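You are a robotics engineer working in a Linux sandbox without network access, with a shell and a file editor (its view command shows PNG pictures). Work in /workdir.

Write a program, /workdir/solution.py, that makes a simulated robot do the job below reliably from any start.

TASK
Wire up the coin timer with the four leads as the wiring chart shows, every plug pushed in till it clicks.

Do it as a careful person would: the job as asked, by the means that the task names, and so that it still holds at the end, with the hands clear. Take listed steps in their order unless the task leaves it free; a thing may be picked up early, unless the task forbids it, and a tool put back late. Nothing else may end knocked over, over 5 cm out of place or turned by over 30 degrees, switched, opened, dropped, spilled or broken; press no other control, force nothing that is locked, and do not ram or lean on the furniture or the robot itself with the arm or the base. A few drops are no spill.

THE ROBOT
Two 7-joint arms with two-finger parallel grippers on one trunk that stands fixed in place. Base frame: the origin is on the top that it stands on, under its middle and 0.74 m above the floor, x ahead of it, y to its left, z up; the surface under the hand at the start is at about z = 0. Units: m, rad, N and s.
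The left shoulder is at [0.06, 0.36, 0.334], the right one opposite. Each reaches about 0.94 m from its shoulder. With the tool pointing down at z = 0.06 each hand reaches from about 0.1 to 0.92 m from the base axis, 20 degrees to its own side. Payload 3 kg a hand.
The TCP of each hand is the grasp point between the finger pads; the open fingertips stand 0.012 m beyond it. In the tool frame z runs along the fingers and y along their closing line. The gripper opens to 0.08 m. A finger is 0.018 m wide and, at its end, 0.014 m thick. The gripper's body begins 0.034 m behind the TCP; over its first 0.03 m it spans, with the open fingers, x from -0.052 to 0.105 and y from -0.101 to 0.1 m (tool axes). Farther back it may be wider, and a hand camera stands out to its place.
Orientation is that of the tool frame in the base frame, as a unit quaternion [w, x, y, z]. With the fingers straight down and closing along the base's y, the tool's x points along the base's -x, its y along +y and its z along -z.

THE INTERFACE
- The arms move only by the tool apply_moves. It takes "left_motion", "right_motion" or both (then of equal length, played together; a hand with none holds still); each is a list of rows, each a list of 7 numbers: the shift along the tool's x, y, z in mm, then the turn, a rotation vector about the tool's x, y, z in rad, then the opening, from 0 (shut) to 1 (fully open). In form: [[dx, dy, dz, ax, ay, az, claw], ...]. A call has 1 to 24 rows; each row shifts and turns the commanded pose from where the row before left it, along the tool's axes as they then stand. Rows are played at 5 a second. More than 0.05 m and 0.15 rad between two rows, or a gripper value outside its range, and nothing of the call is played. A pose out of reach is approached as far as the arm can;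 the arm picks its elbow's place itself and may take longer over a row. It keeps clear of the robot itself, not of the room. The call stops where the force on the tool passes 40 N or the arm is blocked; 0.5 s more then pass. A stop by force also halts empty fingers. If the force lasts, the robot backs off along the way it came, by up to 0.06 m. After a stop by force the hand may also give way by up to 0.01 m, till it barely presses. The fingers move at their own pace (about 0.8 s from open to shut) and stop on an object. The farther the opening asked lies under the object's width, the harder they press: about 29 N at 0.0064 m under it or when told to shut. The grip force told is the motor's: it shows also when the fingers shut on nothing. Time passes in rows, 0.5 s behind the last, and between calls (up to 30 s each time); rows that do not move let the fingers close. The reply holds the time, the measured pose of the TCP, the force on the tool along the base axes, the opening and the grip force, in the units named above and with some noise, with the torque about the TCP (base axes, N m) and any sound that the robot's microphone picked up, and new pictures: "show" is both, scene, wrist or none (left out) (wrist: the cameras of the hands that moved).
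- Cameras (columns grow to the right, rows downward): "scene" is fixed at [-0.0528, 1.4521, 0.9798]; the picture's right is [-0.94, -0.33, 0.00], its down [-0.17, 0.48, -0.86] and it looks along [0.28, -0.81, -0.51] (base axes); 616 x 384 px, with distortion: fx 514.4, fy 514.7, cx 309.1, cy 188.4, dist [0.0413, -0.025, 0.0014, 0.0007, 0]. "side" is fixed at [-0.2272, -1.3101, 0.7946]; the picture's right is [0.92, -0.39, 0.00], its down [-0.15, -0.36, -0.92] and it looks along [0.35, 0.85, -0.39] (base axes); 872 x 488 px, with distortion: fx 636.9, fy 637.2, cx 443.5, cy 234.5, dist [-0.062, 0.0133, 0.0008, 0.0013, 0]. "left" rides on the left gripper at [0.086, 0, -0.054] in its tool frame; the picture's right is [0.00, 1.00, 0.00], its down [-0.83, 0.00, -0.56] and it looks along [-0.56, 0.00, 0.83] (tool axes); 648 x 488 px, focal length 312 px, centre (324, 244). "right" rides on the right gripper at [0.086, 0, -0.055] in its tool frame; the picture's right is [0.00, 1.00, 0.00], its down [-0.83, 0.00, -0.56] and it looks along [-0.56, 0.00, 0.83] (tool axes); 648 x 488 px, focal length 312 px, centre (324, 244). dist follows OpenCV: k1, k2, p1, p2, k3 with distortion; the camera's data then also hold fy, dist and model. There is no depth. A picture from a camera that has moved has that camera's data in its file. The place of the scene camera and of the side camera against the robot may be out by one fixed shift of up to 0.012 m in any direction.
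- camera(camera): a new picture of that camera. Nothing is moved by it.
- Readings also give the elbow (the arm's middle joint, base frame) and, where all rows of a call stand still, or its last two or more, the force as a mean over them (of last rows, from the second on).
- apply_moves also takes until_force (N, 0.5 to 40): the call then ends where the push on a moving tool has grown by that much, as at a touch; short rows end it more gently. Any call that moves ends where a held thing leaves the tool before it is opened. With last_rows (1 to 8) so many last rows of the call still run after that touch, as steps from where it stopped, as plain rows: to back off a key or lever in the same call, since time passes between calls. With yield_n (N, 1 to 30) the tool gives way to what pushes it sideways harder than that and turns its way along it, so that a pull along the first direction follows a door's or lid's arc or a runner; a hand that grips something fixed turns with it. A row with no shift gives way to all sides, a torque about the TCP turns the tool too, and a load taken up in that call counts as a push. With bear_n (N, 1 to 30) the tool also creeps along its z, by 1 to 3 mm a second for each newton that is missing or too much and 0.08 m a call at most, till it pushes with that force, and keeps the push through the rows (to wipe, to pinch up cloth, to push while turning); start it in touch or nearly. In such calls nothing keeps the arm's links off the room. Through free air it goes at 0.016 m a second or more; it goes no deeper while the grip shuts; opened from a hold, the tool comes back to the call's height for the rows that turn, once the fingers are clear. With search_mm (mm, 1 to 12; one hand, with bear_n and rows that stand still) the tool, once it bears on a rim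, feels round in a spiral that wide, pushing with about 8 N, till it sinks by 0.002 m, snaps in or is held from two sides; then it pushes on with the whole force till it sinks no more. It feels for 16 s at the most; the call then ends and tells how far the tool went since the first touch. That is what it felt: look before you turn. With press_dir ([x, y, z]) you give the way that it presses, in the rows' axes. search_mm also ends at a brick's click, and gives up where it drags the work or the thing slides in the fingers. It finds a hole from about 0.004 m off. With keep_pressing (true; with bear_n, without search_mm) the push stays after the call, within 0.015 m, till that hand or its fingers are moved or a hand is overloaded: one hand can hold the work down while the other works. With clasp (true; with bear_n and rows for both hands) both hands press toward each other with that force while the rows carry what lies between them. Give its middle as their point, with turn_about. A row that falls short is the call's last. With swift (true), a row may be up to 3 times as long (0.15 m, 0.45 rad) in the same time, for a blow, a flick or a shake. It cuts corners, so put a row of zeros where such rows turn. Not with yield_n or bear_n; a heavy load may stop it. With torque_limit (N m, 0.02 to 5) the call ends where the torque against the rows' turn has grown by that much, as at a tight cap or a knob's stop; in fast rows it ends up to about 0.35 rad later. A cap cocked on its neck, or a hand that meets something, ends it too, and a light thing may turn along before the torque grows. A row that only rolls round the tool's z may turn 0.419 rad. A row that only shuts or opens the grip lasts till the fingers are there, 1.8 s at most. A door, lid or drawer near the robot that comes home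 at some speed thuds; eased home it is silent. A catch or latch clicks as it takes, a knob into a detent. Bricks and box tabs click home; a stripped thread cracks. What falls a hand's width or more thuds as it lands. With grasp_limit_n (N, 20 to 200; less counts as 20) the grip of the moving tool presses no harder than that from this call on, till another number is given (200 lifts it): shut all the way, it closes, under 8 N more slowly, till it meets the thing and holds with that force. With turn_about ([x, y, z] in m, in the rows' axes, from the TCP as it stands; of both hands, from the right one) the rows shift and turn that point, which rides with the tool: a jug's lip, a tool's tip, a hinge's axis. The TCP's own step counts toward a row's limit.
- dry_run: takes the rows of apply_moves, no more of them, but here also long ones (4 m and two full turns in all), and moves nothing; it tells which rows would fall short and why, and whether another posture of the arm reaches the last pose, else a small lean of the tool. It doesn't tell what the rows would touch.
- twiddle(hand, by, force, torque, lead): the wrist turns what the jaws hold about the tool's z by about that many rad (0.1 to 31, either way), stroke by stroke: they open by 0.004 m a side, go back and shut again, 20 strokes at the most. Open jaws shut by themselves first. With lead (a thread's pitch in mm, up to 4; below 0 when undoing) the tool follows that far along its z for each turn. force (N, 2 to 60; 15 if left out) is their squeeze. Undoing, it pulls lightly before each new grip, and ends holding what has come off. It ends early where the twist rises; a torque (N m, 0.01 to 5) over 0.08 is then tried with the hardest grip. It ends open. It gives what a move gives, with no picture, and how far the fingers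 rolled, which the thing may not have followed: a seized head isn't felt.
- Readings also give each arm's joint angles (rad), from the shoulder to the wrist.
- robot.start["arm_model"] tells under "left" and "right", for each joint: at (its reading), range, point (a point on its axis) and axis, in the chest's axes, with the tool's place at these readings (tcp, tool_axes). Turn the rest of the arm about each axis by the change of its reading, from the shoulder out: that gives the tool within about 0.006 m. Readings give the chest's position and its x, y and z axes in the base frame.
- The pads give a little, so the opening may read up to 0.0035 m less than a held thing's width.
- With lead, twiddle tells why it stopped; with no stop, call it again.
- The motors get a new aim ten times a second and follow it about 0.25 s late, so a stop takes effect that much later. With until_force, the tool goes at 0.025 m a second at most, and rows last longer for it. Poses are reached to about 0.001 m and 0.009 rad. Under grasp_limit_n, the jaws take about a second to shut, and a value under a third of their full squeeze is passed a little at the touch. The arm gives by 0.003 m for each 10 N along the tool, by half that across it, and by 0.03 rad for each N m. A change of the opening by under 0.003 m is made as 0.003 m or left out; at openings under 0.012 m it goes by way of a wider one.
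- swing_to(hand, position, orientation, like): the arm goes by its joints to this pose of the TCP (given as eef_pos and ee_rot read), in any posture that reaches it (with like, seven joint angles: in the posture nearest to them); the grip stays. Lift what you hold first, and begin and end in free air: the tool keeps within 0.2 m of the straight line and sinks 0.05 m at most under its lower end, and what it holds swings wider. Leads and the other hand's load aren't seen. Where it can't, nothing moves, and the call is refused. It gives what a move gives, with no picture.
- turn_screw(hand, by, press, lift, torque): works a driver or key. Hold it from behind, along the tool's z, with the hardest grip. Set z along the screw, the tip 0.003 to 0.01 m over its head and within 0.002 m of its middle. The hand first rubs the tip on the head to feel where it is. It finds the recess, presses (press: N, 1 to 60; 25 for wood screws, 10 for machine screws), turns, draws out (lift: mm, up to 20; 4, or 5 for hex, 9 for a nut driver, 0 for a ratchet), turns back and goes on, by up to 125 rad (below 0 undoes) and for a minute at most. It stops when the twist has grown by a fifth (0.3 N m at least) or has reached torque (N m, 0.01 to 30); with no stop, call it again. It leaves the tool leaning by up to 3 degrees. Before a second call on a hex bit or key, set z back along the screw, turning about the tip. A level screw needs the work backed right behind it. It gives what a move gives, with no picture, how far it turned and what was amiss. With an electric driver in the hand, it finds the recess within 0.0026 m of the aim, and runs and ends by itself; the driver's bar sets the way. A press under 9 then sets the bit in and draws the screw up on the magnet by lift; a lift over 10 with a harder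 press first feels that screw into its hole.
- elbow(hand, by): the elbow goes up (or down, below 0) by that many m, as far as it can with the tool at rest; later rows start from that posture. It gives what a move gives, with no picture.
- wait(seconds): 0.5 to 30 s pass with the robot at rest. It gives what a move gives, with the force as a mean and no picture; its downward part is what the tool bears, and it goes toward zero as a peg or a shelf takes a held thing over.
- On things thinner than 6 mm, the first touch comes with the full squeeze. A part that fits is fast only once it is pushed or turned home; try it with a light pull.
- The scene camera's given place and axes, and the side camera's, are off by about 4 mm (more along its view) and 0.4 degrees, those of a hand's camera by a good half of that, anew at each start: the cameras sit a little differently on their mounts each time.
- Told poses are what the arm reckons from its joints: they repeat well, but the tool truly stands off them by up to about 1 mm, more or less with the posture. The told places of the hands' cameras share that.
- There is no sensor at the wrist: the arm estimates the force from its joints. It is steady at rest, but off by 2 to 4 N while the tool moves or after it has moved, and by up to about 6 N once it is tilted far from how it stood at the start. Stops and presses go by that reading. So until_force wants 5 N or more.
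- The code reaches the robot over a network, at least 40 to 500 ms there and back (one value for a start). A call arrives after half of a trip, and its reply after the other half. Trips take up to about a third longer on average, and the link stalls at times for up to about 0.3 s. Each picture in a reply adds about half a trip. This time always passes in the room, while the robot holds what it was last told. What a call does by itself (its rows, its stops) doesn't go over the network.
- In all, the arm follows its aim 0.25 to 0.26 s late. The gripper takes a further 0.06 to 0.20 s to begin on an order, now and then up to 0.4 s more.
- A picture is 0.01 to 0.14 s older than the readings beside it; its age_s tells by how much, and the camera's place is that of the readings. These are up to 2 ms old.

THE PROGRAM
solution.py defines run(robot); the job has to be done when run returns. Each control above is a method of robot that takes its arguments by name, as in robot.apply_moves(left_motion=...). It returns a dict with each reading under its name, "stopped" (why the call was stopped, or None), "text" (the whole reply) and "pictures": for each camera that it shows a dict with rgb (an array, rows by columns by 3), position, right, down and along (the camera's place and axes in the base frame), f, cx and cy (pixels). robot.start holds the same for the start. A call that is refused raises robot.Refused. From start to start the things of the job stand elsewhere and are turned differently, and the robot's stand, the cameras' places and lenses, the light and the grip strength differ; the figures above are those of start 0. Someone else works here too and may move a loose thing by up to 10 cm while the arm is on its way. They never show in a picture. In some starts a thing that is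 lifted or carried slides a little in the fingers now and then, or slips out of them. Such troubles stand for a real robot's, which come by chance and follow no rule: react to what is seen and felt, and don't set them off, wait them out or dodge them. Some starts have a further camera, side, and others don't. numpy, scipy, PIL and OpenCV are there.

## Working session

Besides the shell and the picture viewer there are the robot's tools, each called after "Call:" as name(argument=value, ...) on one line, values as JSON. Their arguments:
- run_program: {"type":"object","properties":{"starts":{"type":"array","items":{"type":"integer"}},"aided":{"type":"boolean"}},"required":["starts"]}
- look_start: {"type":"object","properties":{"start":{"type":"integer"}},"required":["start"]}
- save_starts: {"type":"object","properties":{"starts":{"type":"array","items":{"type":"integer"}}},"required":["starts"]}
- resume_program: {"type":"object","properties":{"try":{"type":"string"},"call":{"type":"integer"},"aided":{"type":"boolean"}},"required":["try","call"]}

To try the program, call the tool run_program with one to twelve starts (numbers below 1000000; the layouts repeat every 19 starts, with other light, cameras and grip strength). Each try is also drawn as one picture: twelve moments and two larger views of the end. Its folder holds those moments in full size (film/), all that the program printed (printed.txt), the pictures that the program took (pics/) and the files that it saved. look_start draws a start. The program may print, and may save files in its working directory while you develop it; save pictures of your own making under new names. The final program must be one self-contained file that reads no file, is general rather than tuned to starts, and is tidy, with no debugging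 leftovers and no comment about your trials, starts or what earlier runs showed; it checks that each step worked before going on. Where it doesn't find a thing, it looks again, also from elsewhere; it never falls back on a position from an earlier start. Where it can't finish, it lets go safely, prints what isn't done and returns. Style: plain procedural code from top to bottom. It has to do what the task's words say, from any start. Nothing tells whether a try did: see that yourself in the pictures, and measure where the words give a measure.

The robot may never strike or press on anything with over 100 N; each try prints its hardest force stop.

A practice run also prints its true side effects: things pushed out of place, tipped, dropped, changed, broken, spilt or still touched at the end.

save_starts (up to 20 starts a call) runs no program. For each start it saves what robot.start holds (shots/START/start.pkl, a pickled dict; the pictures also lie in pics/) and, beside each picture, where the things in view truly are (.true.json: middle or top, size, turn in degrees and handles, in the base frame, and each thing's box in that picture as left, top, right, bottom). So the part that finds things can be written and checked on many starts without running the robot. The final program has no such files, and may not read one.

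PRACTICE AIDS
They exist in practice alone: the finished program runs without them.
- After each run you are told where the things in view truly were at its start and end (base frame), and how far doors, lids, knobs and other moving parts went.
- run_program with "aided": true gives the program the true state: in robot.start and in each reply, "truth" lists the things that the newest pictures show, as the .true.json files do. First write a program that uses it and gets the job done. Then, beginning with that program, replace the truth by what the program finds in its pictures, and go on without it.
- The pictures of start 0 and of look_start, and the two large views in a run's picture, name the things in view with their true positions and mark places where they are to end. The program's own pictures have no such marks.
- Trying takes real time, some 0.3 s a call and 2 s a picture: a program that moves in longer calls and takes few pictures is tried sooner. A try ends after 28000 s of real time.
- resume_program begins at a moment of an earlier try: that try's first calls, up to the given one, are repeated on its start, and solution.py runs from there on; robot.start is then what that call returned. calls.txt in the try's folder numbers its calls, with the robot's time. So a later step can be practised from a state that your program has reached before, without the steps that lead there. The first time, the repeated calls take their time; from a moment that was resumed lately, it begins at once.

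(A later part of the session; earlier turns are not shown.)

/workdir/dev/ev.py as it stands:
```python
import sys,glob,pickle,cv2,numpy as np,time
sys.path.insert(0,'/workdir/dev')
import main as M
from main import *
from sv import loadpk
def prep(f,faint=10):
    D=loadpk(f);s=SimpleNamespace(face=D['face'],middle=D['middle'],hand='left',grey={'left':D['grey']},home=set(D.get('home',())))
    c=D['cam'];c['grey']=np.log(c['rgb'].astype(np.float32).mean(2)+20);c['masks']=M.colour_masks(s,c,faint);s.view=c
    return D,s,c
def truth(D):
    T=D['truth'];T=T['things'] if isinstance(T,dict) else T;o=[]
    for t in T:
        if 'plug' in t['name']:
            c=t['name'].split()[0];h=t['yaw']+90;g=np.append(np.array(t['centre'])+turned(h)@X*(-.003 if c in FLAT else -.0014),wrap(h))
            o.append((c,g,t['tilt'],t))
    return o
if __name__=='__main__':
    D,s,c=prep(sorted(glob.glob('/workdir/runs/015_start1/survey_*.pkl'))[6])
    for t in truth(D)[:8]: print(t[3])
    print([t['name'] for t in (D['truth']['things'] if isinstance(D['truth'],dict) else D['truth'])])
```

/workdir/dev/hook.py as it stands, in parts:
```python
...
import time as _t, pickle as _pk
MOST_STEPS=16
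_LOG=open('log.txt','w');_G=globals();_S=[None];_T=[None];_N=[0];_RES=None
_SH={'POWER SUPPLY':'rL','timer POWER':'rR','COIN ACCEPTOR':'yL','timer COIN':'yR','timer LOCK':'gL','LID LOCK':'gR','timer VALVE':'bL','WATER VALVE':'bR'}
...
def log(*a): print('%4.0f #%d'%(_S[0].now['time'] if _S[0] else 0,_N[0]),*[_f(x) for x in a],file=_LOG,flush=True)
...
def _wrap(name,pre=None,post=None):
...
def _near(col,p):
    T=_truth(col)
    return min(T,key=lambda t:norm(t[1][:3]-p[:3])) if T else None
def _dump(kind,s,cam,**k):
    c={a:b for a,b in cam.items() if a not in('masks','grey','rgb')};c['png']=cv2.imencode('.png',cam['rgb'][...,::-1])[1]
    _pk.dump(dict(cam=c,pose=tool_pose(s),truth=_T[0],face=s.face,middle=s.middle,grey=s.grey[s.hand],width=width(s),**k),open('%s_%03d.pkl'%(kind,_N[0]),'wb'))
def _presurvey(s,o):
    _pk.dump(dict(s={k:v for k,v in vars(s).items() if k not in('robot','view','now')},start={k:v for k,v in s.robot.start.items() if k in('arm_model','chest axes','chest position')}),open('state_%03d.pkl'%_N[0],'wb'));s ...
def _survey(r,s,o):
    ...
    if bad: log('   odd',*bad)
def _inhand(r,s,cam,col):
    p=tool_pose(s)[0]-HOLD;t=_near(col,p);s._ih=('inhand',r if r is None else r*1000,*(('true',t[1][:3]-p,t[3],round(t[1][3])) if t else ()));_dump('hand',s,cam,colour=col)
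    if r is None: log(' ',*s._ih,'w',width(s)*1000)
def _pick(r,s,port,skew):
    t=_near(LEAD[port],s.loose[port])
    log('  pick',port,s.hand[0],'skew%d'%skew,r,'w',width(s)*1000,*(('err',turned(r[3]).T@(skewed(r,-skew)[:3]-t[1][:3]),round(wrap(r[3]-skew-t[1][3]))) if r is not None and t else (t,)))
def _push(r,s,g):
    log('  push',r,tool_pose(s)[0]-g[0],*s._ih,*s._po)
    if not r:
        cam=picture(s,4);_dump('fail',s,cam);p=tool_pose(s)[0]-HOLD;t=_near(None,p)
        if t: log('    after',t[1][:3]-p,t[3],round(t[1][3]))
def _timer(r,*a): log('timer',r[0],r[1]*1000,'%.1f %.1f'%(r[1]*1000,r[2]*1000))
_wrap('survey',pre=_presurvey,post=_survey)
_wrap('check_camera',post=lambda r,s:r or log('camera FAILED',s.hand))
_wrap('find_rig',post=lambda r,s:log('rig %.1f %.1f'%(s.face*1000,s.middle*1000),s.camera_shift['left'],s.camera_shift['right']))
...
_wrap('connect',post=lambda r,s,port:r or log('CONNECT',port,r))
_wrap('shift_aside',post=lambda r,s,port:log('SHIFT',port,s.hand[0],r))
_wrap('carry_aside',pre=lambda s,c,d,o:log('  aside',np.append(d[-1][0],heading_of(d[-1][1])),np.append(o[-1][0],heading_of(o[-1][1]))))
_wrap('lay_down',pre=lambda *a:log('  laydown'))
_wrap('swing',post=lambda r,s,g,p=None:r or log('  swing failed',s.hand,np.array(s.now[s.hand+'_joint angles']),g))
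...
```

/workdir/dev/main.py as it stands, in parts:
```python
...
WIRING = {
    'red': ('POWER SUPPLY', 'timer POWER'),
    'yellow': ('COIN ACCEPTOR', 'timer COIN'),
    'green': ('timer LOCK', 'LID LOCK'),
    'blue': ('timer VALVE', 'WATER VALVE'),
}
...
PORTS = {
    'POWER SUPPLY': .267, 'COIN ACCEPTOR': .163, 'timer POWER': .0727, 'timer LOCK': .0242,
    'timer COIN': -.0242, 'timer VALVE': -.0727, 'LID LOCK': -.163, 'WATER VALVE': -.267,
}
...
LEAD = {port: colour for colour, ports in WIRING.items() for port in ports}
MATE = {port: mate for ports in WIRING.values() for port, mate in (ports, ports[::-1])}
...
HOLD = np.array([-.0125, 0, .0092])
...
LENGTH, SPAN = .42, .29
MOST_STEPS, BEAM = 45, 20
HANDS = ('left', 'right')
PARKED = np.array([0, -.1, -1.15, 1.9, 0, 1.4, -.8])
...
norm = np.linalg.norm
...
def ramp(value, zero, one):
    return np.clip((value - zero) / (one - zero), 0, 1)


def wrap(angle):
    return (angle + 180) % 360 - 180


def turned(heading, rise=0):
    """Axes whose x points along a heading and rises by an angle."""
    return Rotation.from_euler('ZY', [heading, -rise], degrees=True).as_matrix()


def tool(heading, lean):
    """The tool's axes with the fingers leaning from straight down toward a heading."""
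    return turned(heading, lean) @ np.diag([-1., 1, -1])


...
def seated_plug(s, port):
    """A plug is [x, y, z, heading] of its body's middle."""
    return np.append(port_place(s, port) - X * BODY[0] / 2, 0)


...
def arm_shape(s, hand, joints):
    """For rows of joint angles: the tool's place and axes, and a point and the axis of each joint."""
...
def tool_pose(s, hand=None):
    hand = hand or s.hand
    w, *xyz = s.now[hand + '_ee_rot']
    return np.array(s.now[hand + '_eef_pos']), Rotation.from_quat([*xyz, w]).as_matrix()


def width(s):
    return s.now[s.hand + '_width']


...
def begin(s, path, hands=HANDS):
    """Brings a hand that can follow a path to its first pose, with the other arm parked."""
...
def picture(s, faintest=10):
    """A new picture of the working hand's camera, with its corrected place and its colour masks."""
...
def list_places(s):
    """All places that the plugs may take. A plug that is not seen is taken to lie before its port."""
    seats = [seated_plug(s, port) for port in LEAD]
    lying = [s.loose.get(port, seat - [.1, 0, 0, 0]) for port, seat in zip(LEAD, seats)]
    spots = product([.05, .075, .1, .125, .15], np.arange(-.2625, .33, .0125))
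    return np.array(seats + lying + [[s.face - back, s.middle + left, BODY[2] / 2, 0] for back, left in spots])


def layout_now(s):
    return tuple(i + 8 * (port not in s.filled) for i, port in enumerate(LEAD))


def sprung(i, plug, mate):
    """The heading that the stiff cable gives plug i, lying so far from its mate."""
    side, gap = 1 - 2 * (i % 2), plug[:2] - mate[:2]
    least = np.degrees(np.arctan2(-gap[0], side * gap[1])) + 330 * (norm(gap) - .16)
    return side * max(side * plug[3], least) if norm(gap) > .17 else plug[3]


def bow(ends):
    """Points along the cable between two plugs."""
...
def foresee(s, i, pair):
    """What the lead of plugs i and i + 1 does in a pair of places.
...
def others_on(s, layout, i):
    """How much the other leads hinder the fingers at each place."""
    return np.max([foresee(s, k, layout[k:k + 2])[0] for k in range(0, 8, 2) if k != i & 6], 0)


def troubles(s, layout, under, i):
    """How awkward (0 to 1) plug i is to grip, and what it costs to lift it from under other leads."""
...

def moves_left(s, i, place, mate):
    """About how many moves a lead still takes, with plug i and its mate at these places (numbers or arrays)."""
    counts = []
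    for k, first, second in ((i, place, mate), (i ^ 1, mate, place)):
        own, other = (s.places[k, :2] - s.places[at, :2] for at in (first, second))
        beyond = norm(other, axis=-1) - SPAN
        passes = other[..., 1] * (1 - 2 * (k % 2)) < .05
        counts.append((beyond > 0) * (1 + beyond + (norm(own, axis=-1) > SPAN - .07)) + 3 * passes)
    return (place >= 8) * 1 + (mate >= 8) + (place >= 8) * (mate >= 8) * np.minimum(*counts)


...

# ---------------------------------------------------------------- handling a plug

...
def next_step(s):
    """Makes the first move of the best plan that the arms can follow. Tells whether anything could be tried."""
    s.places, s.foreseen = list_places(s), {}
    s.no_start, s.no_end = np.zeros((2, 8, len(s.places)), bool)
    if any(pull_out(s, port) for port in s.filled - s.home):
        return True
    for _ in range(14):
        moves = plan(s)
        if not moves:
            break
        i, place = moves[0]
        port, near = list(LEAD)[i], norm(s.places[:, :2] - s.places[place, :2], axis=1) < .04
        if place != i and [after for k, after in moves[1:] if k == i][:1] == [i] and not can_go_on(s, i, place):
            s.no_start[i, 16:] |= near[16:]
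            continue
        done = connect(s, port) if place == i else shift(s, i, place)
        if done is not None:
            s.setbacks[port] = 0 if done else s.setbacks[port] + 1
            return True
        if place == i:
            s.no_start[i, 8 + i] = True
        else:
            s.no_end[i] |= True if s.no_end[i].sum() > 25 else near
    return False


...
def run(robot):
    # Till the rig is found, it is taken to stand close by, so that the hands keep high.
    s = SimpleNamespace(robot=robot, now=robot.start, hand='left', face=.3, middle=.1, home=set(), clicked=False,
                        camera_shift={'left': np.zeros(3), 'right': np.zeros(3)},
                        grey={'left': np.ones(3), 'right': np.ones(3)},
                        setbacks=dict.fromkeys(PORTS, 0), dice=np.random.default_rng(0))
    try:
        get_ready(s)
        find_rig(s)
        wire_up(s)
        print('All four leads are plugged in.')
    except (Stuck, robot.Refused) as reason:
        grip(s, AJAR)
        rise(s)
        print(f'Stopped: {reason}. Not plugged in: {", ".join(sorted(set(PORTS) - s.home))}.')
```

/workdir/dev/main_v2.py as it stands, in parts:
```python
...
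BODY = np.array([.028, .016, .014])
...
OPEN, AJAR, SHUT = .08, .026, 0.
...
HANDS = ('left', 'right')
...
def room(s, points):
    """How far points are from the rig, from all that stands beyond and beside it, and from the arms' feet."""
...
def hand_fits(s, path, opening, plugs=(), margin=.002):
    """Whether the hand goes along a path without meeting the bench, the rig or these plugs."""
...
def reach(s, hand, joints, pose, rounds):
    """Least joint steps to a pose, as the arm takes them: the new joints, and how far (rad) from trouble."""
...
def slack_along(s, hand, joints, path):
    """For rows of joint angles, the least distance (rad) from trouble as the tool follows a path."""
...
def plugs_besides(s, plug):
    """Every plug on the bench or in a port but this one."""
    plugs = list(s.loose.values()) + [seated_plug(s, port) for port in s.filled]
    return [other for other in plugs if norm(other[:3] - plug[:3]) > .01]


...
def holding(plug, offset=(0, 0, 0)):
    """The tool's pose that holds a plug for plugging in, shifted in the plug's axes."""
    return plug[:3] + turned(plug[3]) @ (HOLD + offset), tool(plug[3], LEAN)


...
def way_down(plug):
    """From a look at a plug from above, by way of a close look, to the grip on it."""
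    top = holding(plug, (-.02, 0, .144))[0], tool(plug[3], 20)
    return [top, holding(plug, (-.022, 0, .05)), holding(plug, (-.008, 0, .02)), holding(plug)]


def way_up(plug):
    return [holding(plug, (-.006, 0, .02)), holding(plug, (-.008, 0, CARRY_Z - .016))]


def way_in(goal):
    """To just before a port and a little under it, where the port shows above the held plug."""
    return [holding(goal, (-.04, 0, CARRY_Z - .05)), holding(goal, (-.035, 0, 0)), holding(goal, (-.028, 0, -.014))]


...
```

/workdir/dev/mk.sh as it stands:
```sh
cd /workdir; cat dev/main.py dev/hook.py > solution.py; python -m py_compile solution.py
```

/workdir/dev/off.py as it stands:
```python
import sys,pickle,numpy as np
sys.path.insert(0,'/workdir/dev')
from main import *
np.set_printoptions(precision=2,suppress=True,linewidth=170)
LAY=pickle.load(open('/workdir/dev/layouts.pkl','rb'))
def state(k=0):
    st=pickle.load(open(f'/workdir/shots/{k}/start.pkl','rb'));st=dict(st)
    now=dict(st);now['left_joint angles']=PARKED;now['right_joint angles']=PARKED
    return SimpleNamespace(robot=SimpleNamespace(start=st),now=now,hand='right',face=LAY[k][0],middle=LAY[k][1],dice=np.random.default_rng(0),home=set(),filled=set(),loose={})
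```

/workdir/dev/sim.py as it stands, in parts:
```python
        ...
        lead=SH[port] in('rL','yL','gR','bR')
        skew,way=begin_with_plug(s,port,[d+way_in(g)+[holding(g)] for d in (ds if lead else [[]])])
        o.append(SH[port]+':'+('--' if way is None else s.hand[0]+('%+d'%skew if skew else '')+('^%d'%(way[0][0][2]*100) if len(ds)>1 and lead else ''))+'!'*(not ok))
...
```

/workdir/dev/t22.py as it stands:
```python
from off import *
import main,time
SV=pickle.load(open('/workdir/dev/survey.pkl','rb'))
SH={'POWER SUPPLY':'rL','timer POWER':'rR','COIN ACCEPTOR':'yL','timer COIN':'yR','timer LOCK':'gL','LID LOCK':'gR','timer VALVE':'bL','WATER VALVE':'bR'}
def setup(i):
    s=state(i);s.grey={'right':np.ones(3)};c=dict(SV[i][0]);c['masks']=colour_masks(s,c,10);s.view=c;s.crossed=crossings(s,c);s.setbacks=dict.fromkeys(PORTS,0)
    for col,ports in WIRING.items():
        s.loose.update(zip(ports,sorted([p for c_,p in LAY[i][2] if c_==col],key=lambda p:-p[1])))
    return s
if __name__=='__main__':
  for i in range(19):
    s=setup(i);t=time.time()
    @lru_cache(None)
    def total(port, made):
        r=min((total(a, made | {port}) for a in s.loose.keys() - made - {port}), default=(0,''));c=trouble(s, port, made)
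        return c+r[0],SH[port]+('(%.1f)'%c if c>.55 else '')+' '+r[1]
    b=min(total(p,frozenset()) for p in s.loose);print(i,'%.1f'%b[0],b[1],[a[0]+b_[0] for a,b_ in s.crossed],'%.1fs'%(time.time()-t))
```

```bash
cd /workdir/dev; cp main.py main_v3.py; python - <<'E'
import re
t=open('main.py').read()
a=t.index('def moves_left(');b=t.index('# ---------------------------------------------------------------- handling a plug')
new='''def moving_costs(s, i):
    """What it costs to put plug i at each place (rows) with its mate at each place (columns).

    It must neither drag its mate nor pass it.
    """
    number, gap = np.arange(len(s.places)), s.places[:, None, :2] - s.places[:, :2]
    own = np.where(number < 16, np.where(number == i, 0, np.inf), 2 * np.abs(s.face - .09 - s.places[:, 0]))
    dragging = ramp(norm(gap, axis=2), SPAN - .04, SPAN + .06) ** 2 * np.where(number < 8, 50, 6)
    return 1 + own[:, None] + dragging + 8 * ramp(gap[..., 1] * (1 - 2 * (i % 2)), .07, 0)


def walking_costs(s, i):
    """What it would cost, with no other lead about, to finish the lead from each place of plug i and of its mate."""
    left = np.full((len(s.places),) * 2, 99.)
    for _ in range(8):
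        left[i, i ^ 1] = 0
        own, mate = (s.moving[i] + left).min(0), (s.moving[i ^ 1].T + left).min(1)
        left = np.minimum.outer(mate, own)
        left[i], left[:, i ^ 1] = mate[i], own[i ^ 1]
    left[i, i ^ 1] = 0
    return left


def placing_costs(s, layout, i):
    """What it costs to put plug i at each place in this layout."""
    covered = others_on(s, layout, i) * (np.arange(len(s.places)) >= 16)
    return s.moving[i][:, layout[i ^ 1]] + 2.5 * covered + s.no_end[i] * (layout == layout_now(s)) * 100


def best_spots(s, layout, i, count):
    """The best spots for plug i, apart from each other, with an eye to what the other leads will cover."""
    costs = placing_costs(s, layout, i) + s.walking[i][:, layout[i ^ 1]] + s.no_start[i] * .9
    costs += .3 * others_on(s, tuple(range(8)), i) + .5 * np.abs(s.places[:, 1] - s.places[i, 1])
    costs[:16] = np.inf
    spots = []
    for _ in range(count):
        spots.append(int(costs.argmin()))
        costs[norm(s.places[:, :2] - s.places[spots[-1], :2], axis=1) < .03] = np.inf
    return spots


def next_layouts(s, layout, under):
    """All sensible moves from a layout: the cost, the move (plug, place), and the layout and layering after it."""
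    for i, port in enumerate(LEAD):
        if layout[i] == i or port not in s.loose:
            continue
        awkward, lifting = troubles(s, layout, under, i)
        costs = placing_costs(s, layout, i) + lifting + 2.5 * awkward
        costs[i] += 3.5 * awkward + 100 * s.no_start[i][layout[i]]
        for place in [i] + best_spots(s, layout, i, 3):
            if costs[place] < 50:
                after = layout[:i] + (place,) + layout[i + 1:]
                across = foresee(s, i & 6, after[i & 6:][:2])[1]
                layers = tuple(frozenset() if k == i else leads - {i & 6} | ({i & 6} if across[after[k]] and k != i ^ 1 else set())
                               for k, leads in enumerate(under))
                yield costs[place], (i, place), after, layers


def plan(s):
    """The cheapest moves that bring every plug to its port, found by a beam search over unlike layouts."""
    now, colours = layout_now(s), list(LEAD.values())
    under = tuple(frozenset(k for k in range(0, 8, 2) if (colours[k], colours[i]) in s.crossed and foresee(s, k, now[k:k + 2])[1][now[i]])
                  for i in range(8))
    beam, best, partial = [(0, 0, (), now, under)], (np.inf, ()), ()
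    while beam and len(beam[0][2]) < 24:
        kinds = {}
        for _, spent, moves, layout, under in beam:
            for cost, last, after, layers in next_layouts(s, layout, under):
                walks = [s.walking[k][after[k:k + 2]] for k in range(0, 8, 2)]
                least = spent + cost + sum(walks)
                kind = (*(min(place // 8, 2) for place in after), *(int(walk) for walk in walks))
                if least < min(best[0], kinds.get(kind, best)[0]) and last[0] not in [k for k, _ in moves[-1:]]:
                    ahead = sum(np.dot(troubles(s, after, layers, k), (2, .7)) for k in range(8) if after[k] != k)
                    if least + ahead < kinds.get(kind, best)[0]:
                        kinds[kind] = (least + ahead, spent + cost, moves + (last,), after, layers)
        beam = sorted(kinds.values())[:BEAM]
        partial = partial or (beam[0][2] if beam else ())
        best = min([best] + [(spent, moves) for _, spent, moves, layout, _ in beam if max(layout) < 8])
    s.cost = best[0]
    return best[1] or partial


def prepare_plan(s):
    s.places, s.foreseen = list_places(s), {}
    s.moving = [moving_costs(s, i) for i in range(8)]
    s.walking = [walking_costs(s, i) for i in range(8)]
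    s.no_start, s.no_end = np.zeros((2, 8, len(s.places)), bool)


'''
t=t[:a]+new+t[b:]
t=t.replace('''    s.places, s.foreseen = list_places(s), {}
    s.no_start, s.no_end = np.zeros((2, 8, len(s.places)), bool)
    if any(pull_out''','''    prepare_plan(s)
    if any(pull_out''')
open('main.py','w').write(t)
E
cat > p1.py <<'E'
from off import *
import main as M,time,sys,cv2
SH=['rL','rR','yL','yR','gL','gR','bL','bR']
def fm(s,moves): return ' '.join(SH[i]+('' if p==i else '(%.0f,%.0f)'%((s.face-s.places[p,0])*1e3,(s.places[p,1]-s.middle)*1e3)) for i,p in moves)
def synth(k):
    s=state(k);o={}
    for c,p in LAY[k][2]:o.setdefault(c,[]).append(p)
    s.cables={}
    for c,ports in WIRING.items():
        s.loose.update(zip(ports,o[c]));s.cables[c]=bow(np.array(o[c]))
    s.crossed=set();order=['green','red','blue','yellow']
    for a in range(4):
        for b in range(a):
            if norm(s.cables[order[a]][:,None]-s.cables[order[b]],axis=2).min()<.008: s.crossed.add((order[a],order[b]))
    s.setbacks=dict.fromkeys(PORTS,0);prepare_plan(s);return s
def detail(s,mv):
    now, colours = layout_now(s), list(LEAD.values())
    under = tuple(frozenset(k for k in range(0, 8, 2) if (colours[k], colours[i]) in s.crossed and foresee(s, k, now[k:k + 2])[1][now[i]]) for i in range(8))
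    o=[];lay=now
    for m in mv:
        a,l=troubles(s,lay,under,m[0]);pc=placing_costs(s,lay,m[0])[m[1]]-1
        for c,last,after,layers in next_layouts(s,lay,under):
            if last==m: break
        o.append(fm(s,[m])+('a%.1f'%a if a>.15 else '')+('l%.1f'%l if l else '')+('p%.1f'%pc if pc>.45 else ''));lay,under=after,layers
    return ' '.join(o)
if __name__=='__main__':
    M.BEAM=int(sys.argv[1])
    for k in (map(int,sys.argv[2:]) if sys.argv[2:] else range(19)):
        s=synth(k);t=time.time();mv=plan(s);now=layout_now(s)
        print('%2d n%d h%.1f c%.1f %.0fs'%(k,len(mv),sum(s.walking[k][now[k:k+2]] for k in range(0,8,2)),s.cost,time.time()-t),detail(s,mv),flush=True)
E
OMP_NUM_THREADS=1 python p1.py 40
```

```text
 0 n16 h14.8 c18.0 1s bR bL(150,-187) rL(150,150) rR yL(100,-87) yR(75,-162) rL yL(150,50) yR gR(50,125)l1.4 gL(100,200) gR(100,-62) gL gR yL bL
 1 n14 h12.4 c17.3 1s yL(150,-75) bR(100,-212) bL(75,-112) bR gR(75,-50) rRl1.0 gL yR(100,-200) yL(150,50)p0.8 gR rL yR yL bLl0.3
 2 n15 h15.0 c19.7 1s yR(100,-200) bR(150,-162) bL rL(100,200) rR gR(100,125) bR gL(150,225) gR(150,-50)p0.5 gL rL gR yL(150,50)a0.4l1.5 yRl1.2 yL
 3 n12 h10.2 c15.8 1s rL(100,263) rR(100,113) yL(125,50) bLp0.9 yR bR yL gR(150,-50)a0.2l0.3 gL rL gR rRa0.3l0.3
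 4 n13 h11.5 c16.3 1s yL(100,-62) rL yR(100,-200) rR(150,188) yL(125,50) bLl1.0 yR bR yL gR(150,-50)l0.3 gLl1.0 rR gR
 5 n14 h13.1 c17.8 1s bR(100,-150) bL(125,-37) rL yL(150,50)l1.0 bLl1.0 yR bR yL gR(50,113)l1.0 gL(100,200) gR(150,-50) gL gR rRl0.3
 6 n14 h14.0 c16.1 1s rR gR(100,125) gL(100,213) bR bL gR(150,-50) gL rL gR yL(100,-37)a0.4 yR(100,-200) yL(150,50) yR yL
 7 n15 h14.1 c19.8 1s bR(100,-150) yL(75,-37)l1.0 bL rR(100,38) rL rR yL(150,50)a0.3 yR bR gR(50,25)l1.4p0.9 yL gL(100,200) gR(150,-50)l0.3 gL gR
 8 n16 h12.9 c19.0 1s bR bL(50,-125) rL(50,150) yL(125,50) rR(50,75) rL rR(50,113) yRl1.0 bL gR(50,38) yL gL(100,200) gR(150,-50)l0.3 gL gR rRl0.3
 9 n13 h13.0 c18.2 1s bR(150,-212) bL yL(150,-125) yR(75,-200) yL(125,50) yR bR rL yL gR(150,-50)a0.5l1.3p1.1 gLl1.0 gR rRl0.3
10 n17 h14.1 c19.2 1s yL(100,-125) yR(75,-225) yL(150,25) bL yR(150,-50) rR gR(100,200) rL yL yR gL(150,288) gR(100,38)l1.4 gL(100,200) bR gR(150,-50) gL gR
11 n14 h12.3 c17.1 1s bL gR(100,-25) gL(75,88) rL rR(100,188) bR gR gL rR yL(100,-37)a0.4l1.2p0.6 yR(100,-200) yL(150,50) yR yL
12 n15 h15.1 c18.7 1s rL(150,200)p0.7 rRl1.0 bL yL(150,-37)p0.5 bR yR(50,-125) yL(75,125) yR yL gR(50,113) gL(50,225) gR(150,-50)p1.2 gL rL gR
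13 n16 h14.5 c16.9 1s bR(75,-150) yL(100,-25) bL bR rL rR(100,75) gR(50,113) gL(100,200) yR(100,-200) yL(150,50) gR(150,-50) gL gR yR yL rRl0.3
14 n14 h14.1 c17.2 1s bL yL(125,-125) yR(100,-200) gR(100,88) gL(100,200) gR(150,-50)p0.7 rR gL rL yL(150,50)p0.8 yR bR yLa0.3 gR
15 n14 h12.0 c16.9 1s rL rR(75,100)a0.2 bL yL(125,-37) bR yL(50,-125) gR(150,-50) yR(100,-200) gLl1.0 yL(150,63) yR yL gR rRl0.3
16 n15 h15.3 c18.2 1s bR(100,-162) bL yL(125,-37)p0.8 bR rLp0.5 rR yR(100,-200) yL(150,50) gR(50,125)l1.4 gL(100,200) gR(150,-50) gL gR yR yL
17 n15 h12.2 c18.5 1s bL(100,-75) bR(125,-262) yL(100,-125) yR(100,-200) rR(75,38) gR(150,-50)l1.0 rR gL rL yL(150,50)p0.8 gRl1.0 yR yL bR bLl0.3
18 n17 h15.1 c18.4 1s bR(100,-262) rL(100,150) rR(100,75) bL yL(150,-112) yR(100,-200) yL(150,50) yR rL yL bR gR(50,113)a0.2 gL(100,200) gR(150,-50) gL gR rRl0.3
```

```bash
cd /workdir/dev; OMP_NUM_THREADS=1 python p1.py 300
```

```text
 0 n16 h14.8 c18.0 5s bR bL(150,-187) rL(150,150) rR yL(100,-87) yR(75,-162) rL yL(150,50) yR gR(50,125)l1.4 gL(100,200) gR(100,-62) gL gR yL bL
 1 n14 h12.4 c16.7 5s bR(150,-238) bL gR(100,-25) rRl1.0 gL(150,50) gR gL yL(50,-112)l1.0 yR(100,-200) rL yL(150,50) yR yL bR
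 2 n16 h15.0 c19.0 6s bR(100,-200) bL(100,-75) rL(100,200) rR gR(100,125) gL(150,225) gR(150,-50)p0.5 gL rL gR yR(150,-225) yL(150,50)a0.4l0.3p0.5 yR yL bR bLl0.3
 3 n11 h10.2 c14.9 5s yL(150,50) bLp0.9 gR(150,-50)p0.8 yR bR rRl1.0 gL(50,25) rL yL gR gLl0.3
 4 n13 h11.5 c16.3 6s yL(100,-62) rL yR(100,-200) rR(150,188) yL(125,50) bLl1.0 yR bR yL gR(150,-50)l0.3 gLl1.0 rR gR
 5 n15 h13.1 c16.9 5s yL(125,-50) bR(100,-150) bL(50,-75) rL yL(150,50) yR yL gR(50,113)l1.0 gL(100,200) gR(150,-50) bR bL gL gR rRl0.3
 6 n14 h14.0 c16.1 5s rR gR(100,125) gL(100,213) bR bL gR(150,-50) gL rL gR yL(100,-37)a0.4 yR(100,-200) yL(150,50) yR yL
 7 n15 h14.1 c19.8 6s bR(100,-150) yL(75,-37)l1.0 bL rR(100,38) rL rR yL(150,50)a0.3 yR bR gR(50,25)l1.4p0.9 yL gL(100,200) gR(150,-50)l0.3 gL gR
 8 n16 h12.9 c18.8 6s yR(100,-150) bR(100,-262) bL(150,-187) rL(50,150) gR(75,38) yL(150,50) yR bR rR rLl1.0 yL bL gL(100,200) gR(150,-50)l0.3 gL gR
 9 n14 h13.0 c17.1 5s bR(150,-212) bL(100,-75) gR(150,-50)l1.0p1.1 gL gR yL(50,-112) yR(75,-200) yL(150,50) yR rL rR yL bR bLl0.3
10 n14 h14.1 c18.4 6s gR(100,100) gL(100,200) yL(100,-125) bL gR(150,-50) rRl1.0 yR(75,-212) rL yL(150,50)l1.0 yR yL bR gLl1.4 gR
11 n13 h12.3 c16.4 5s bR bL(100,-75) gR(150,-50)p0.8 rRl1.0 gL gR rL yL(50,-112)l1.0 yR(100,-200) yL(150,50) yR yL bLl0.3
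12 n15 h15.1 c18.7 6s rL(150,200)p0.7 rRl1.0 bL yL(150,-37)p0.5 bR yR(50,-125) yL(75,125) yR yL gR(50,113) gL(50,225) gR(150,-50)p1.2 gL rL gR
13 n16 h14.5 c16.9 5s bR(75,-150) yL(100,-25) bL bR rL rR(100,75) yR(100,-200) yL(150,50) yR yL gR(50,113) gL(100,200) gR(150,-50) gL gR rRl0.3
14 n15 h14.1 c16.5 5s bL yL(125,-125) yR(100,-200) gR(100,88) gL(100,200) gR(150,-50)p0.7 rR yL(150,50) yR gL(50,25) rL bR yL gR gLl0.3
15 n13 h12.0 c16.1 5s rL rR(75,100)a0.2 bL gR(150,-50)p0.7 gLl1.0 yL(150,-125) yR(100,-200) yL(150,63) yR bR yL gR rRl0.3
16 n15 h15.3 c18.2 5s bR(100,-162) bL rLp0.5 rR gR(50,125)l1.4 gL(100,200) yL(125,-37)p0.8 bR yR(100,-200) yL(150,50) gR(150,-50) gL gR yR yL
17 n14 h12.2 c16.9 5s bL(100,-75) bR(125,-262) gR(150,-50)l1.0 rRl1.0 gL gR yL(50,-112) yR(100,-200) rL yL(150,50) yR yL bR bLl0.3
18 n16 h15.1 c17.5 6s bR(100,-262) rL(100,150) rR gR(150,113) gL(100,200) gR(100,-75) gL gR bLl0.3 yL(50,-112) yR(100,-200) rL yL(150,50) yR yL bR
```

```bash
cd /workdir/dev; python - <<'E'
t=open('main.py').read()
t=t.replace("MOST_STEPS, BEAM = 45, 20","MOST_STEPS, BEAM = 45, 100")
t=t.replace("home=set(), clicked=False,","home=set(), clicked=False, lifted=0,")
open('main.py','w').write(t)
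h=open('hook.py').read()
h=h.replace("MOST_STEPS=16","MOST_STEPS=24")
h=h.replace("if k not in('robot','view','now')","if k not in('robot','view','now','foreseen','moving','walking','places','no_start','no_end')")
a=h.index('def _inhand');b=h.index("_wrap('survey'")
h=h[:a]+'''def _inhand(r,s,cam,col):
    p=tool_pose(s)[0]-HOLD;t=_near(col,p);s._ih=('ih',r if r is None else [x*1000 for x in r],*(('true',t[1][:3]-p,t[3],round(t[1][3])) if t else ()));_dump('hand',s,cam,colour=col,lifted=s.lifted)
    if r is None: log(' ',*s._ih,'w',width(s)*1000)
def _pick(r,s,port,skew,lean,sh):
    t=_near(LEAD[port],s.loose[port])
    log('  pick',port,s.hand[0],'sk%d l%d%s'%(skew,lean,' sh'*(s.lifted>0)),r,'w',width(s)*1000,*(('err',turned(r[3]-skew).T@(r[:3]-turned(r[3])@X*(.008+.00018*abs(skew))+turned(r[3]-skew)@X*.008-t[1][:3]-Z*s.lifted),round(wrap(r[3]-skew-t[1][3]))) if r is not None and t else (t,)))
def _push(r,s,aim,home):
    log('  push',r,tool_pose(s)[0]-home[0],*s._ih,*s._po,'F',np.array(s.now[s.hand+'_force'])/1000)
    if not r:
        cam=picture(s,4);_dump('fail',s,cam);p=tool_pose(s)[0]-HOLD;t=_near(None,p)
        if t: log('    after',t[1][:3]-p,t[3],round(t[1][3]))
def _plan(r,s):
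    log('  plan %.1f'%s.cost,' '.join(list(_SH.values())[i]+('' if p==i else '(%.0f,%.0f)'%((s.face-s.places[p,0])*1e3,(s.places[p,1]-s.middle)*1e3)) for i,p in r))
'''+h[b:]
a=h.index("_wrap('shift_aside'");b=h.index("_wrap('lay_down'")
h=h[:a]+'''_wrap('shift_by_body',post=lambda r,s,port,spot:log('BODY',port,spot,r))
_wrap('shift_by_cable',post=lambda r,s,port,spot:log('CABLE',port,s.hand[0],spot,r,'w',width(s)*1000))
_wrap('plan',post=_plan)
_wrap('pull_out',post=lambda r,s,p:log('PULLOUT',p,r))
_wrap('can_go_on',post=lambda r,*a:r or log('  cannot go on'))
'''+h[b:]
h='\n'.join(l for l in h.split('\n') if 'begin_with_plug' not in l)
open('hook.py','w').write(h)
E
sh mk.sh; cat sim.py
```

```text
# a stand-in robot that only moves, for checking the arm planning
from off import *
from t22 import setup,SH
import main,time
class Fake:
    class Refused(Exception): pass
    def __init__(o,s): o.s=s;o.start=s.robot.start
    def put(o,hand,j):
        n=dict(o.s.now);P,R,_,_=arm_shape(o.s,hand,np.array([j]));n[hand+'_joint angles']=list(j);n[hand+'_eef_pos']=P[0];n[hand+'_ee_rot']=np.roll(Rotation.from_matrix(R[0]).as_quat(),1);n['stopped']=None;return n
    def swing_to(o,hand,position,orientation,like): o.hops+=1;return o.put(hand,like)
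    def dry_run(o,**k): return {'text':''}
    hops=0
sw=main.swing;FAIL=[0]
def swing(s,g,p=None):
    r=sw(s,g,p);FAIL[0]+=not r;return r
main.swing=swing
if __name__=='__main__':
  for i in map(int,sys.argv[1:]):
    s=setup(i);s.robot=Fake(s);o=[];t=time.time();FAIL[0]=0
    for h in('left','right'): s.now=s.robot.put(h,PARKED)
    for port in PORTS:
        ok=begin(s,[(np.array([s.face-.09,s.middle+.03,.36]),tool(0,-34))],[s.hand])
        g=seated_plug(s,port);ds=detours(s,port)
        lead=SH[port] in('rL','yL','gR','bR')
        skew,way=begin_with_plug(s,port,[d+way_in(g)+[holding(g)] for d in (ds if lead else [[]])])
        o.append(SH[port]+':'+('--' if way is None else s.hand[0]+('%+d'%skew if skew else '')+('^%d'%(way[0][0][2]*100) if len(ds)>1 and lead else ''))+'!'*(not ok))
    print(i,*o,'fail',FAIL[0],'hops',s.robot.hops,'%.0fs'%(time.time()-t),flush=True)
```

```bash
cd /workdir/dev; cat > p2.py <<'E'
# whole job on a stand-in robot with an ideal cable
from p1 import *
class Fake:
    class Refused(Exception): pass
    def __init__(o,s): o.s=s;o.start=s.robot.start
    def put(o,hand,j):
        n=dict(o.s.now);P,R,_,_=arm_shape(o.s,hand,np.array([j]));n[hand+'_joint angles']=list(j);n[hand+'_eef_pos']=P[0];n[hand+'_ee_rot']=np.roll(Rotation.from_matrix(R[0]).as_quat(),1);n['stopped']=None;return n
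    def swing_to(o,hand,position,orientation,like): o.hops+=1;return o.put(hand,like)
    def dry_run(o,**k): return {'text':''}
    hops=0
O=[];LAST=[None]
def pk(s,port,skew,lean,sh): O[-1]+=':'+s.hand[0]+('%+d'%skew if skew else '')+('' if lean in(10,30) else 'l%d'%lean);return None
M.pick_up=pk;M.shift_by_cable=lambda *a:None
c0,s0,g0=M.connect,M.shift,M.can_go_on
def put(s,i,p):
    port=list(LEAD)[i];m=MATE[port]
    if p is None: s.filled.add(port);s.home.add(port);del s.loose[port];p=seated_plug(s,port)
    else: s.loose[port]=p
    q=s.loose.get(m,seated_plug(s,m))
    if m in s.loose: q[3]=sprung(i^1,q,p)
    if port in s.loose: p[3]=sprung(i,p,q)
    c=LEAD[port];s.cables[c]=bow(np.array([p,q] if i%2==0 else [q,p]))
    s.crossed={x for x in s.crossed if c not in x}|{(c,o) for o in WIRING if o!=c and norm(s.cables[c][:,None]-s.cables[o],axis=2).min()<.008}
def con(s,port):
    i=list(LEAD).index(port);O.append(SH[i]);r=c0(s,port)
    if r is None: O[-1]+='NO';return None
    put(s,i,None);return True
def sh(s,i,place):
    O.append(fm(s,[(i,place)]));r=s0(s,i,place)
    if r is None: O[-1]+='NO';return None
    put(s,i,s.places[place].copy());return True
def cg(s,i,p):
    r=g0(s,i,p)
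    if not r: O.append('x'+fm(s,[(i,p)]))
    return r
M.connect,M.shift,M.can_go_on=con,sh,cg
for k in map(int,sys.argv[1:]):
    s=synth(k);s.robot=Fake(s);O.clear();t=time.time();n=0
    for h in('left','right'): s.now=s.robot.put(h,PARKED)
    while len(s.home)<8 and n<30:
        begin(s,[(np.array([s.face-.09,s.middle+.03,.36]),tool(0,-34))],[s.hand]);n+=1
        if not next_step(s): O.append('STUCK');break
    print(k,'n%d'%n,*O,'hops',s.robot.hops,'%.0fs'%(time.time()-t),flush=True)
E
export OMP_NUM_THREADS=1; (timeout 500 python p2.py 0 8 10 17 > /tmp/a.txt 2>&1 & timeout 500 python p2.py 1 5 6 15 > /tmp/b.txt 2>&1; wait); cat /tmp/a.txt /tmp/b.txt
```

```text
0 n4 bRNO xbL(75,-12) xbL(100,25) xbR(100,-100) xbR(100,-262) bL(125,-37):r bRNO xbR(100,-262) xrL(150,150) xbR(150,-200) xrL(100,150) rL(50,150)NO xbR(75,-112) bL(75,-12):r bRNO xrL(150,150) xrL(100,150) rL(50,150)NO xrL(125,200) xbR(150,-250) xbR(150,-200) yL(125,-125):r xrL(150,150) xrL(100,150) rL(50,150)NO xrL(125,200) xyR(100,-200) bRNO yR(100,-200)NO xyR(50,-200) yR(50,-200)NO xyR(150,-200) yR(150,-200)NO yR(75,-238)NO rL(100,100)NO xrR(100,-75) STUCK hops 32 89s
8 n30 bRNO xbR(100,-262) xbL(100,-50) xbR(150,-262) xbR(50,-262) bL(100,0):r xrL(50,150) xrL(100,150) xrL(150,150) xrL(50,100) rL(100,150):r+12 rRNO rR(100,75):l gR(50,113):r xgL(50,200) xgL(100,200) gL(100,200)NO gR(50,113):l xgL(50,200) xgL(100,200) gL(100,200):l bL(50,-100):l xgR(100,-50) xyL(150,50) yL(150,50):r xgR(125,-50) gR(125,-50):r bRNO xbR(100,-262) xbR(50,-262) xbR(150,-262) xbR(75,-225) xgR(125,-50) gR(125,-50):l bRNO xbR(100,-262) xbR(50,-262) xbR(150,-262) xbR(75,-225) xgR(125,-50) gR(125,-50):l bRNO xbR(100,-262) xbR(50,-262) xbR(150,-262) xbR(75,-225) xgR(125,-50) gR(125,-50):l bRNO xbR(100,-262) xbR(50,-262) xbR(150,-262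) xbR(75,-225) xgR(125,-50) gR(125,-50):l bRNO xbR(100,-262) xbR(50,-262) xbR(150,-262) xbR(75,-225) xgR(125,-50) gR(125,-50):l bRNO xbR(100,-262) xbR(50,-262) xbR(150,-262) xbR(75,-225) xgR(125,-50) gR(125,-50):l bRNO xbR(100,-262) xbR(50,-262) xbR(150,-262) xbR(75,-225) xgR(125,-50) gR(125,-50):l bRNO xbR(100,-262) xbR(50,-262) xbR(150,-262) xbR(75,-225) xgR(125,-50) gR(125,-50):l bRNO xbR(100,-262) xbR(50,-262) xbR(150,-262) xbR(75,-225) xgR(125,-50) gR(125,-50):l bRNO xbR(100,-262) xbR(50,-262) xbR(150,-262) xbR(75,-225) xgR(125,-50) gR(125,-50):l bRNO xbR(100,-262) xbR(50,-262) xbR(150,-262) xbR(75,-225) xgR(125,-50) gR(125,-50):l bRNO xbR(100,-262) xbR(50,-262) xbR(150,-262) xbR(75,-225) xgR(125,-50) gR(125,-50):l bRNO xbR(100,-262) xbR(50,-262) xbR(150,-262) xbR(75,-225) xgR(125,-50) gR(125,-50):l bRNO xbR(100,-262) xbR(50,-262) xbR(150,-262) xbR(75,-225) xgR(125,-50) gR(125,-50):l bRNO xbR(100,-262) xbR(50,-262) xbR(150,-262) xbR(75,-225) xgR(125,-50) gR(125,-50):l bRNO xbR(100,-262) xbR(50,-262) xbR(150,-262) xbR(75,-225) xgR(125,-50) gR(125,-50):l bRNO xbR(100,-262) xbR(50,-262) xbR(150,-262) xbR(75,-225) xgR(125,-50) gR(125,-50):l bRNO xbR(100,-262) xbR(50,-262) xbR(150,-262) xbR(75,-225) xgR(125,-50) gR(125,-50):l bRNO xbR(100,-262) xbR(50,-262) xbR(150,-262) xbR(75,-225) xgR(125,-50) gR(125,-50):l bRNO xbR(100,-262) xbR(50,-262) xbR(150,-262) xbR(75,-225) xgR(125,-50) gR(125,-50):l bRNO xbR(100,-262) xbR(50,-262) xbR(150,-262) xbR(75,-225) xgR(125,-50) gR(125,-50):l hops 124 278s
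10 n3 yL(100,-125):l gR(100,100):rl0 bLNO gL(100,200)NO xbL(100,-75) bRNO xbL(125,50) xbL(75,-37) xbL(150,-75) xbL(50,-75) xbR(100,-262) xbR(100,-212) xbR(150,-262) xbR(150,-212) bR(50,-262)NO xbR(50,-212) STUCK hops 20 38s
1 n3 yL(150,-75):r bRNO xbR(100,-250) xbR(100,-200) xbR(50,-212) xbR(150,-238) xbR(150,-187) xbR(100,-100) xbR(50,-112) xbR(100,-150) xbR(50,-162) bR(100,-250):l xbL(100,-100) bLNO xbL(50,-125) xbL(150,-175) bRNO xbR(100,-250) xbR(100,-200) xbR(50,-212) xbR(150,-238) xbR(150,-187) xbL(100,0) xbR(100,-100) xbR(50,-112) xbR(100,-150) STUCK hops 18 54s
```

```bash
cd /workdir/dev; cat > p3.py <<'E'
from p1 import *
s=synth(0)
def best(path,hands=HANDS):
    o=[]
    for hand in hands:
        seeds = s.dice.uniform([-1.5, -1, -2, 1, -2.8, -.5, -3.6], [2.8, 1.5, 2.5, 3, 2.8, 2, 2], (300, 7))
        first,_=reach(s,hand,seeds,path[0],25);o.append(slack_along(s,hand,first,path).max())
    return np.round(o,2)
ar=M.arm_room
def old(s,points):
    links = np.concatenate([np.linspace(points[:, 3], points[:, 4], 6, axis=1), points[:, 6:]], 1)
    other_arm = norm(links[..., :2] - points[:, :1, :2] * [1, -1], axis=2) - .095
    around = np.min([room(s, links), other_arm], (0, 2)) - .06
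    return np.min([around, points[:, 3, 2] - .3, points[:, 3, 0] + .22], 0)
for port in ('WATER VALVE','POWER SUPPLY','timer VALVE'):
    held=s.loose[port];goal=seated_plug(s,port);oth=plugs_besides(s,port)
    way = way_up(held) + way_in(goal)
    print(port,hand_fits(s, way_down(held), AJAR - .003, oth),hand_fits(s, way, BODY[1], oth))
    for M.arm_room in (ar,old):
        print('  all',best(way_down(held)+way+[holding(goal)]),'notop',best(way_down(held)[1:]+way+[holding(goal)]),'top',best(way_down(held)[:1]),'down',best(way_down(held)),'in',best(way_in(goal)+[holding(goal)]))
E
python p3.py; grep -n "def arm_room" -A8 main_v2.py; grep -n "def way_down" -A8 main_v2.py;grep -n "def way_in" -A5 main_v2.py
```

```text
WATER VALVE True True
  all [0.1  0.09] notop [0.05 0.17] top [0.64 0.64] down [0.1  0.08] in [0.13 0.17]
  all [0.16 0.1 ] notop [0.16 0.17] top [0.64 0.64] down [0.32 0.12] in [0.16 0.17]
POWER SUPPLY True True
  all [0.1 0.1] notop [0.1  0.03] top [0.43 0.64] down [0.2 0.1] in [0.16 0.17]
  all [0.1  0.17] notop [0.16 0.17] top [0.44 0.64] down [0.18 0.32] in [0.16 0.17]
timer VALVE True True
  all [0.1 0.1] notop [0.06 0.06] top [0.5  0.64] down [0.1 0.1] in [0.12 0.09]
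  all [0.16 0.17] notop [0.16 0.17] top [0.56 0.64] down [0.37 0.41] in [0.16 0.17]
173:def arm_room(s, points):
174-    """The least room round the forearm and the wrist, also from the other arm; the elbow has to stay high."""
175-    links = np.concatenate([np.linspace(points[:, 3], points[:, 4], 5, axis=1), points[:, 6:]], 1)
176-    other_arm = norm(links[..., :2] - points[:, :1, :2] * [1, -1], axis=2) - .095
177-    return np.min([np.minimum(room(s, links), other_arm).min(1) - .06, points[:, 3, 2] - .3, points[:, 3, 0] + .22], 0)
178-
179-
180-def reach(s, hand, joints, pose, rounds):
181-    """Least joint steps to a pose, as the arm takes them: the new joints, and how far (rad) from trouble."""
695:def way_down(plug):
696-    """From a look at a plug from above, by way of a close look, to the grip on it."""
697-    top = holding(plug, (-.02, 0, .144))[0], tool(plug[3], 20)
698-    return [top, holding(plug, (-.022, 0, .05)), holding(plug, (-.008, 0, .02)), holding(plug)]
699-
700-
701-def way_up(plug):
702-    return [holding(plug, (-.006, 0, .02)), holding(plug, (-.008, 0, CARRY_Z - .016))]
703-
705:def way_in(goal):
706-    """To just before a port and a little under it, where the port shows above the held plug."""
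707-    return [holding(goal, (-.04, 0, CARRY_Z - .05)), holding(goal, (-.035, 0, 0)), holding(goal, (-.028, 0, -.014))]
708-
709-
710-def detours(s, port):
```

```bash
cd /workdir/dev; cat e8.py; echo ------; cat e9.py; echo -----; grep -h "swing_to" ../runs/015_start0/calls.txt | head -3 | cut -c1-300; grep -h refused ../runs/01[45]*/log.txt | cut -c1-160 | sed 's/^.*!refused//' | sort | uniq -c
```

```text
from ev import *
import re
for d in sorted(glob.glob('/workdir/runs/015_*')):
    St=pickle.load(open(sorted(glob.glob(d+'/state_*'))[0],'rb'));s=SimpleNamespace(robot=SimpleNamespace(start=St['start']),face=St['s']['face'],middle=St['s']['middle'])
    L=open(d+'/log.txt').read().split('\n');seen=set()
    for a,l in zip(L,L[1:]):
        if 'swing failed' in l and 'refused' in a:
            hand=l.split('swing failed ')[1].split()[0];q0,q1=[np.array(eval(x)) for x in re.findall(r'\[.*?\]',l)]
            if tuple(q1) in seen: continue
            seen.add(tuple(q1));other='left' if hand=='right' else 'right';op=arm_shape(s,other,PARKED[None])[2][0];ol=np.concatenate([np.linspace(op[i],op[j],12) for i,j in((1,3),(3,4),(4,6))])
            o=[]
            for q in(q0,q1):
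                pl,ax,p,_=arm_shape(s,hand,q[None]);p=p[0];lk=np.concatenate([np.linspace(p[i],p[j],20) for i,j in((1,3),(3,4),(4,6))]);dp=np.hypot(lk[:,0],lk[:,1]);k=dp.argmin()
                o.append('pole %.0f @%s other %.0f'%(dp[k]*1e3,(lk[k]*100).round().astype(int),norm(lk[:,None]-ol,axis=2).min()*1e3))
            print(d[-1],hand[0],q1,'tcp',(pl[0]*100).round().astype(int),o[0],'|',o[1],a.split('swing_to')[1][:12])
print(op.round(2))
------
from ev import *
for n in ['5/hand_368','8/hand_130','1/hand_060','1/hand_080','8/hand_251']:
    D,s,c=prep('/workdir/runs/015_start%s.pkl'%n,4);p=D['pose'][0]-HOLD
    rgb=cv2.GaussianBlur(c['rgb'].astype(np.float32),(0,0),.7)*np.float32(D['grey'].mean()/D['grey']);H=cv2.cvtColor(rgb,cv2.COLOR_RGB2HSV)
    P=p+grid([-.014],[.004,.005],np.r_[-10:-5,3:11]/1e3)[0]
    h=sample(c,H,P)[0];print(n,' '.join('%d/%.2f/%d'%tuple(x) for x in h));print('   ',sample(c,c['masks'][D['colour']],P)[0].round(1))
-----
4 4.0 s swing_to
5 5.6 s swing_to
7 8.4 s swing_to
     46  swing_to it found no way there; nothing moved
```

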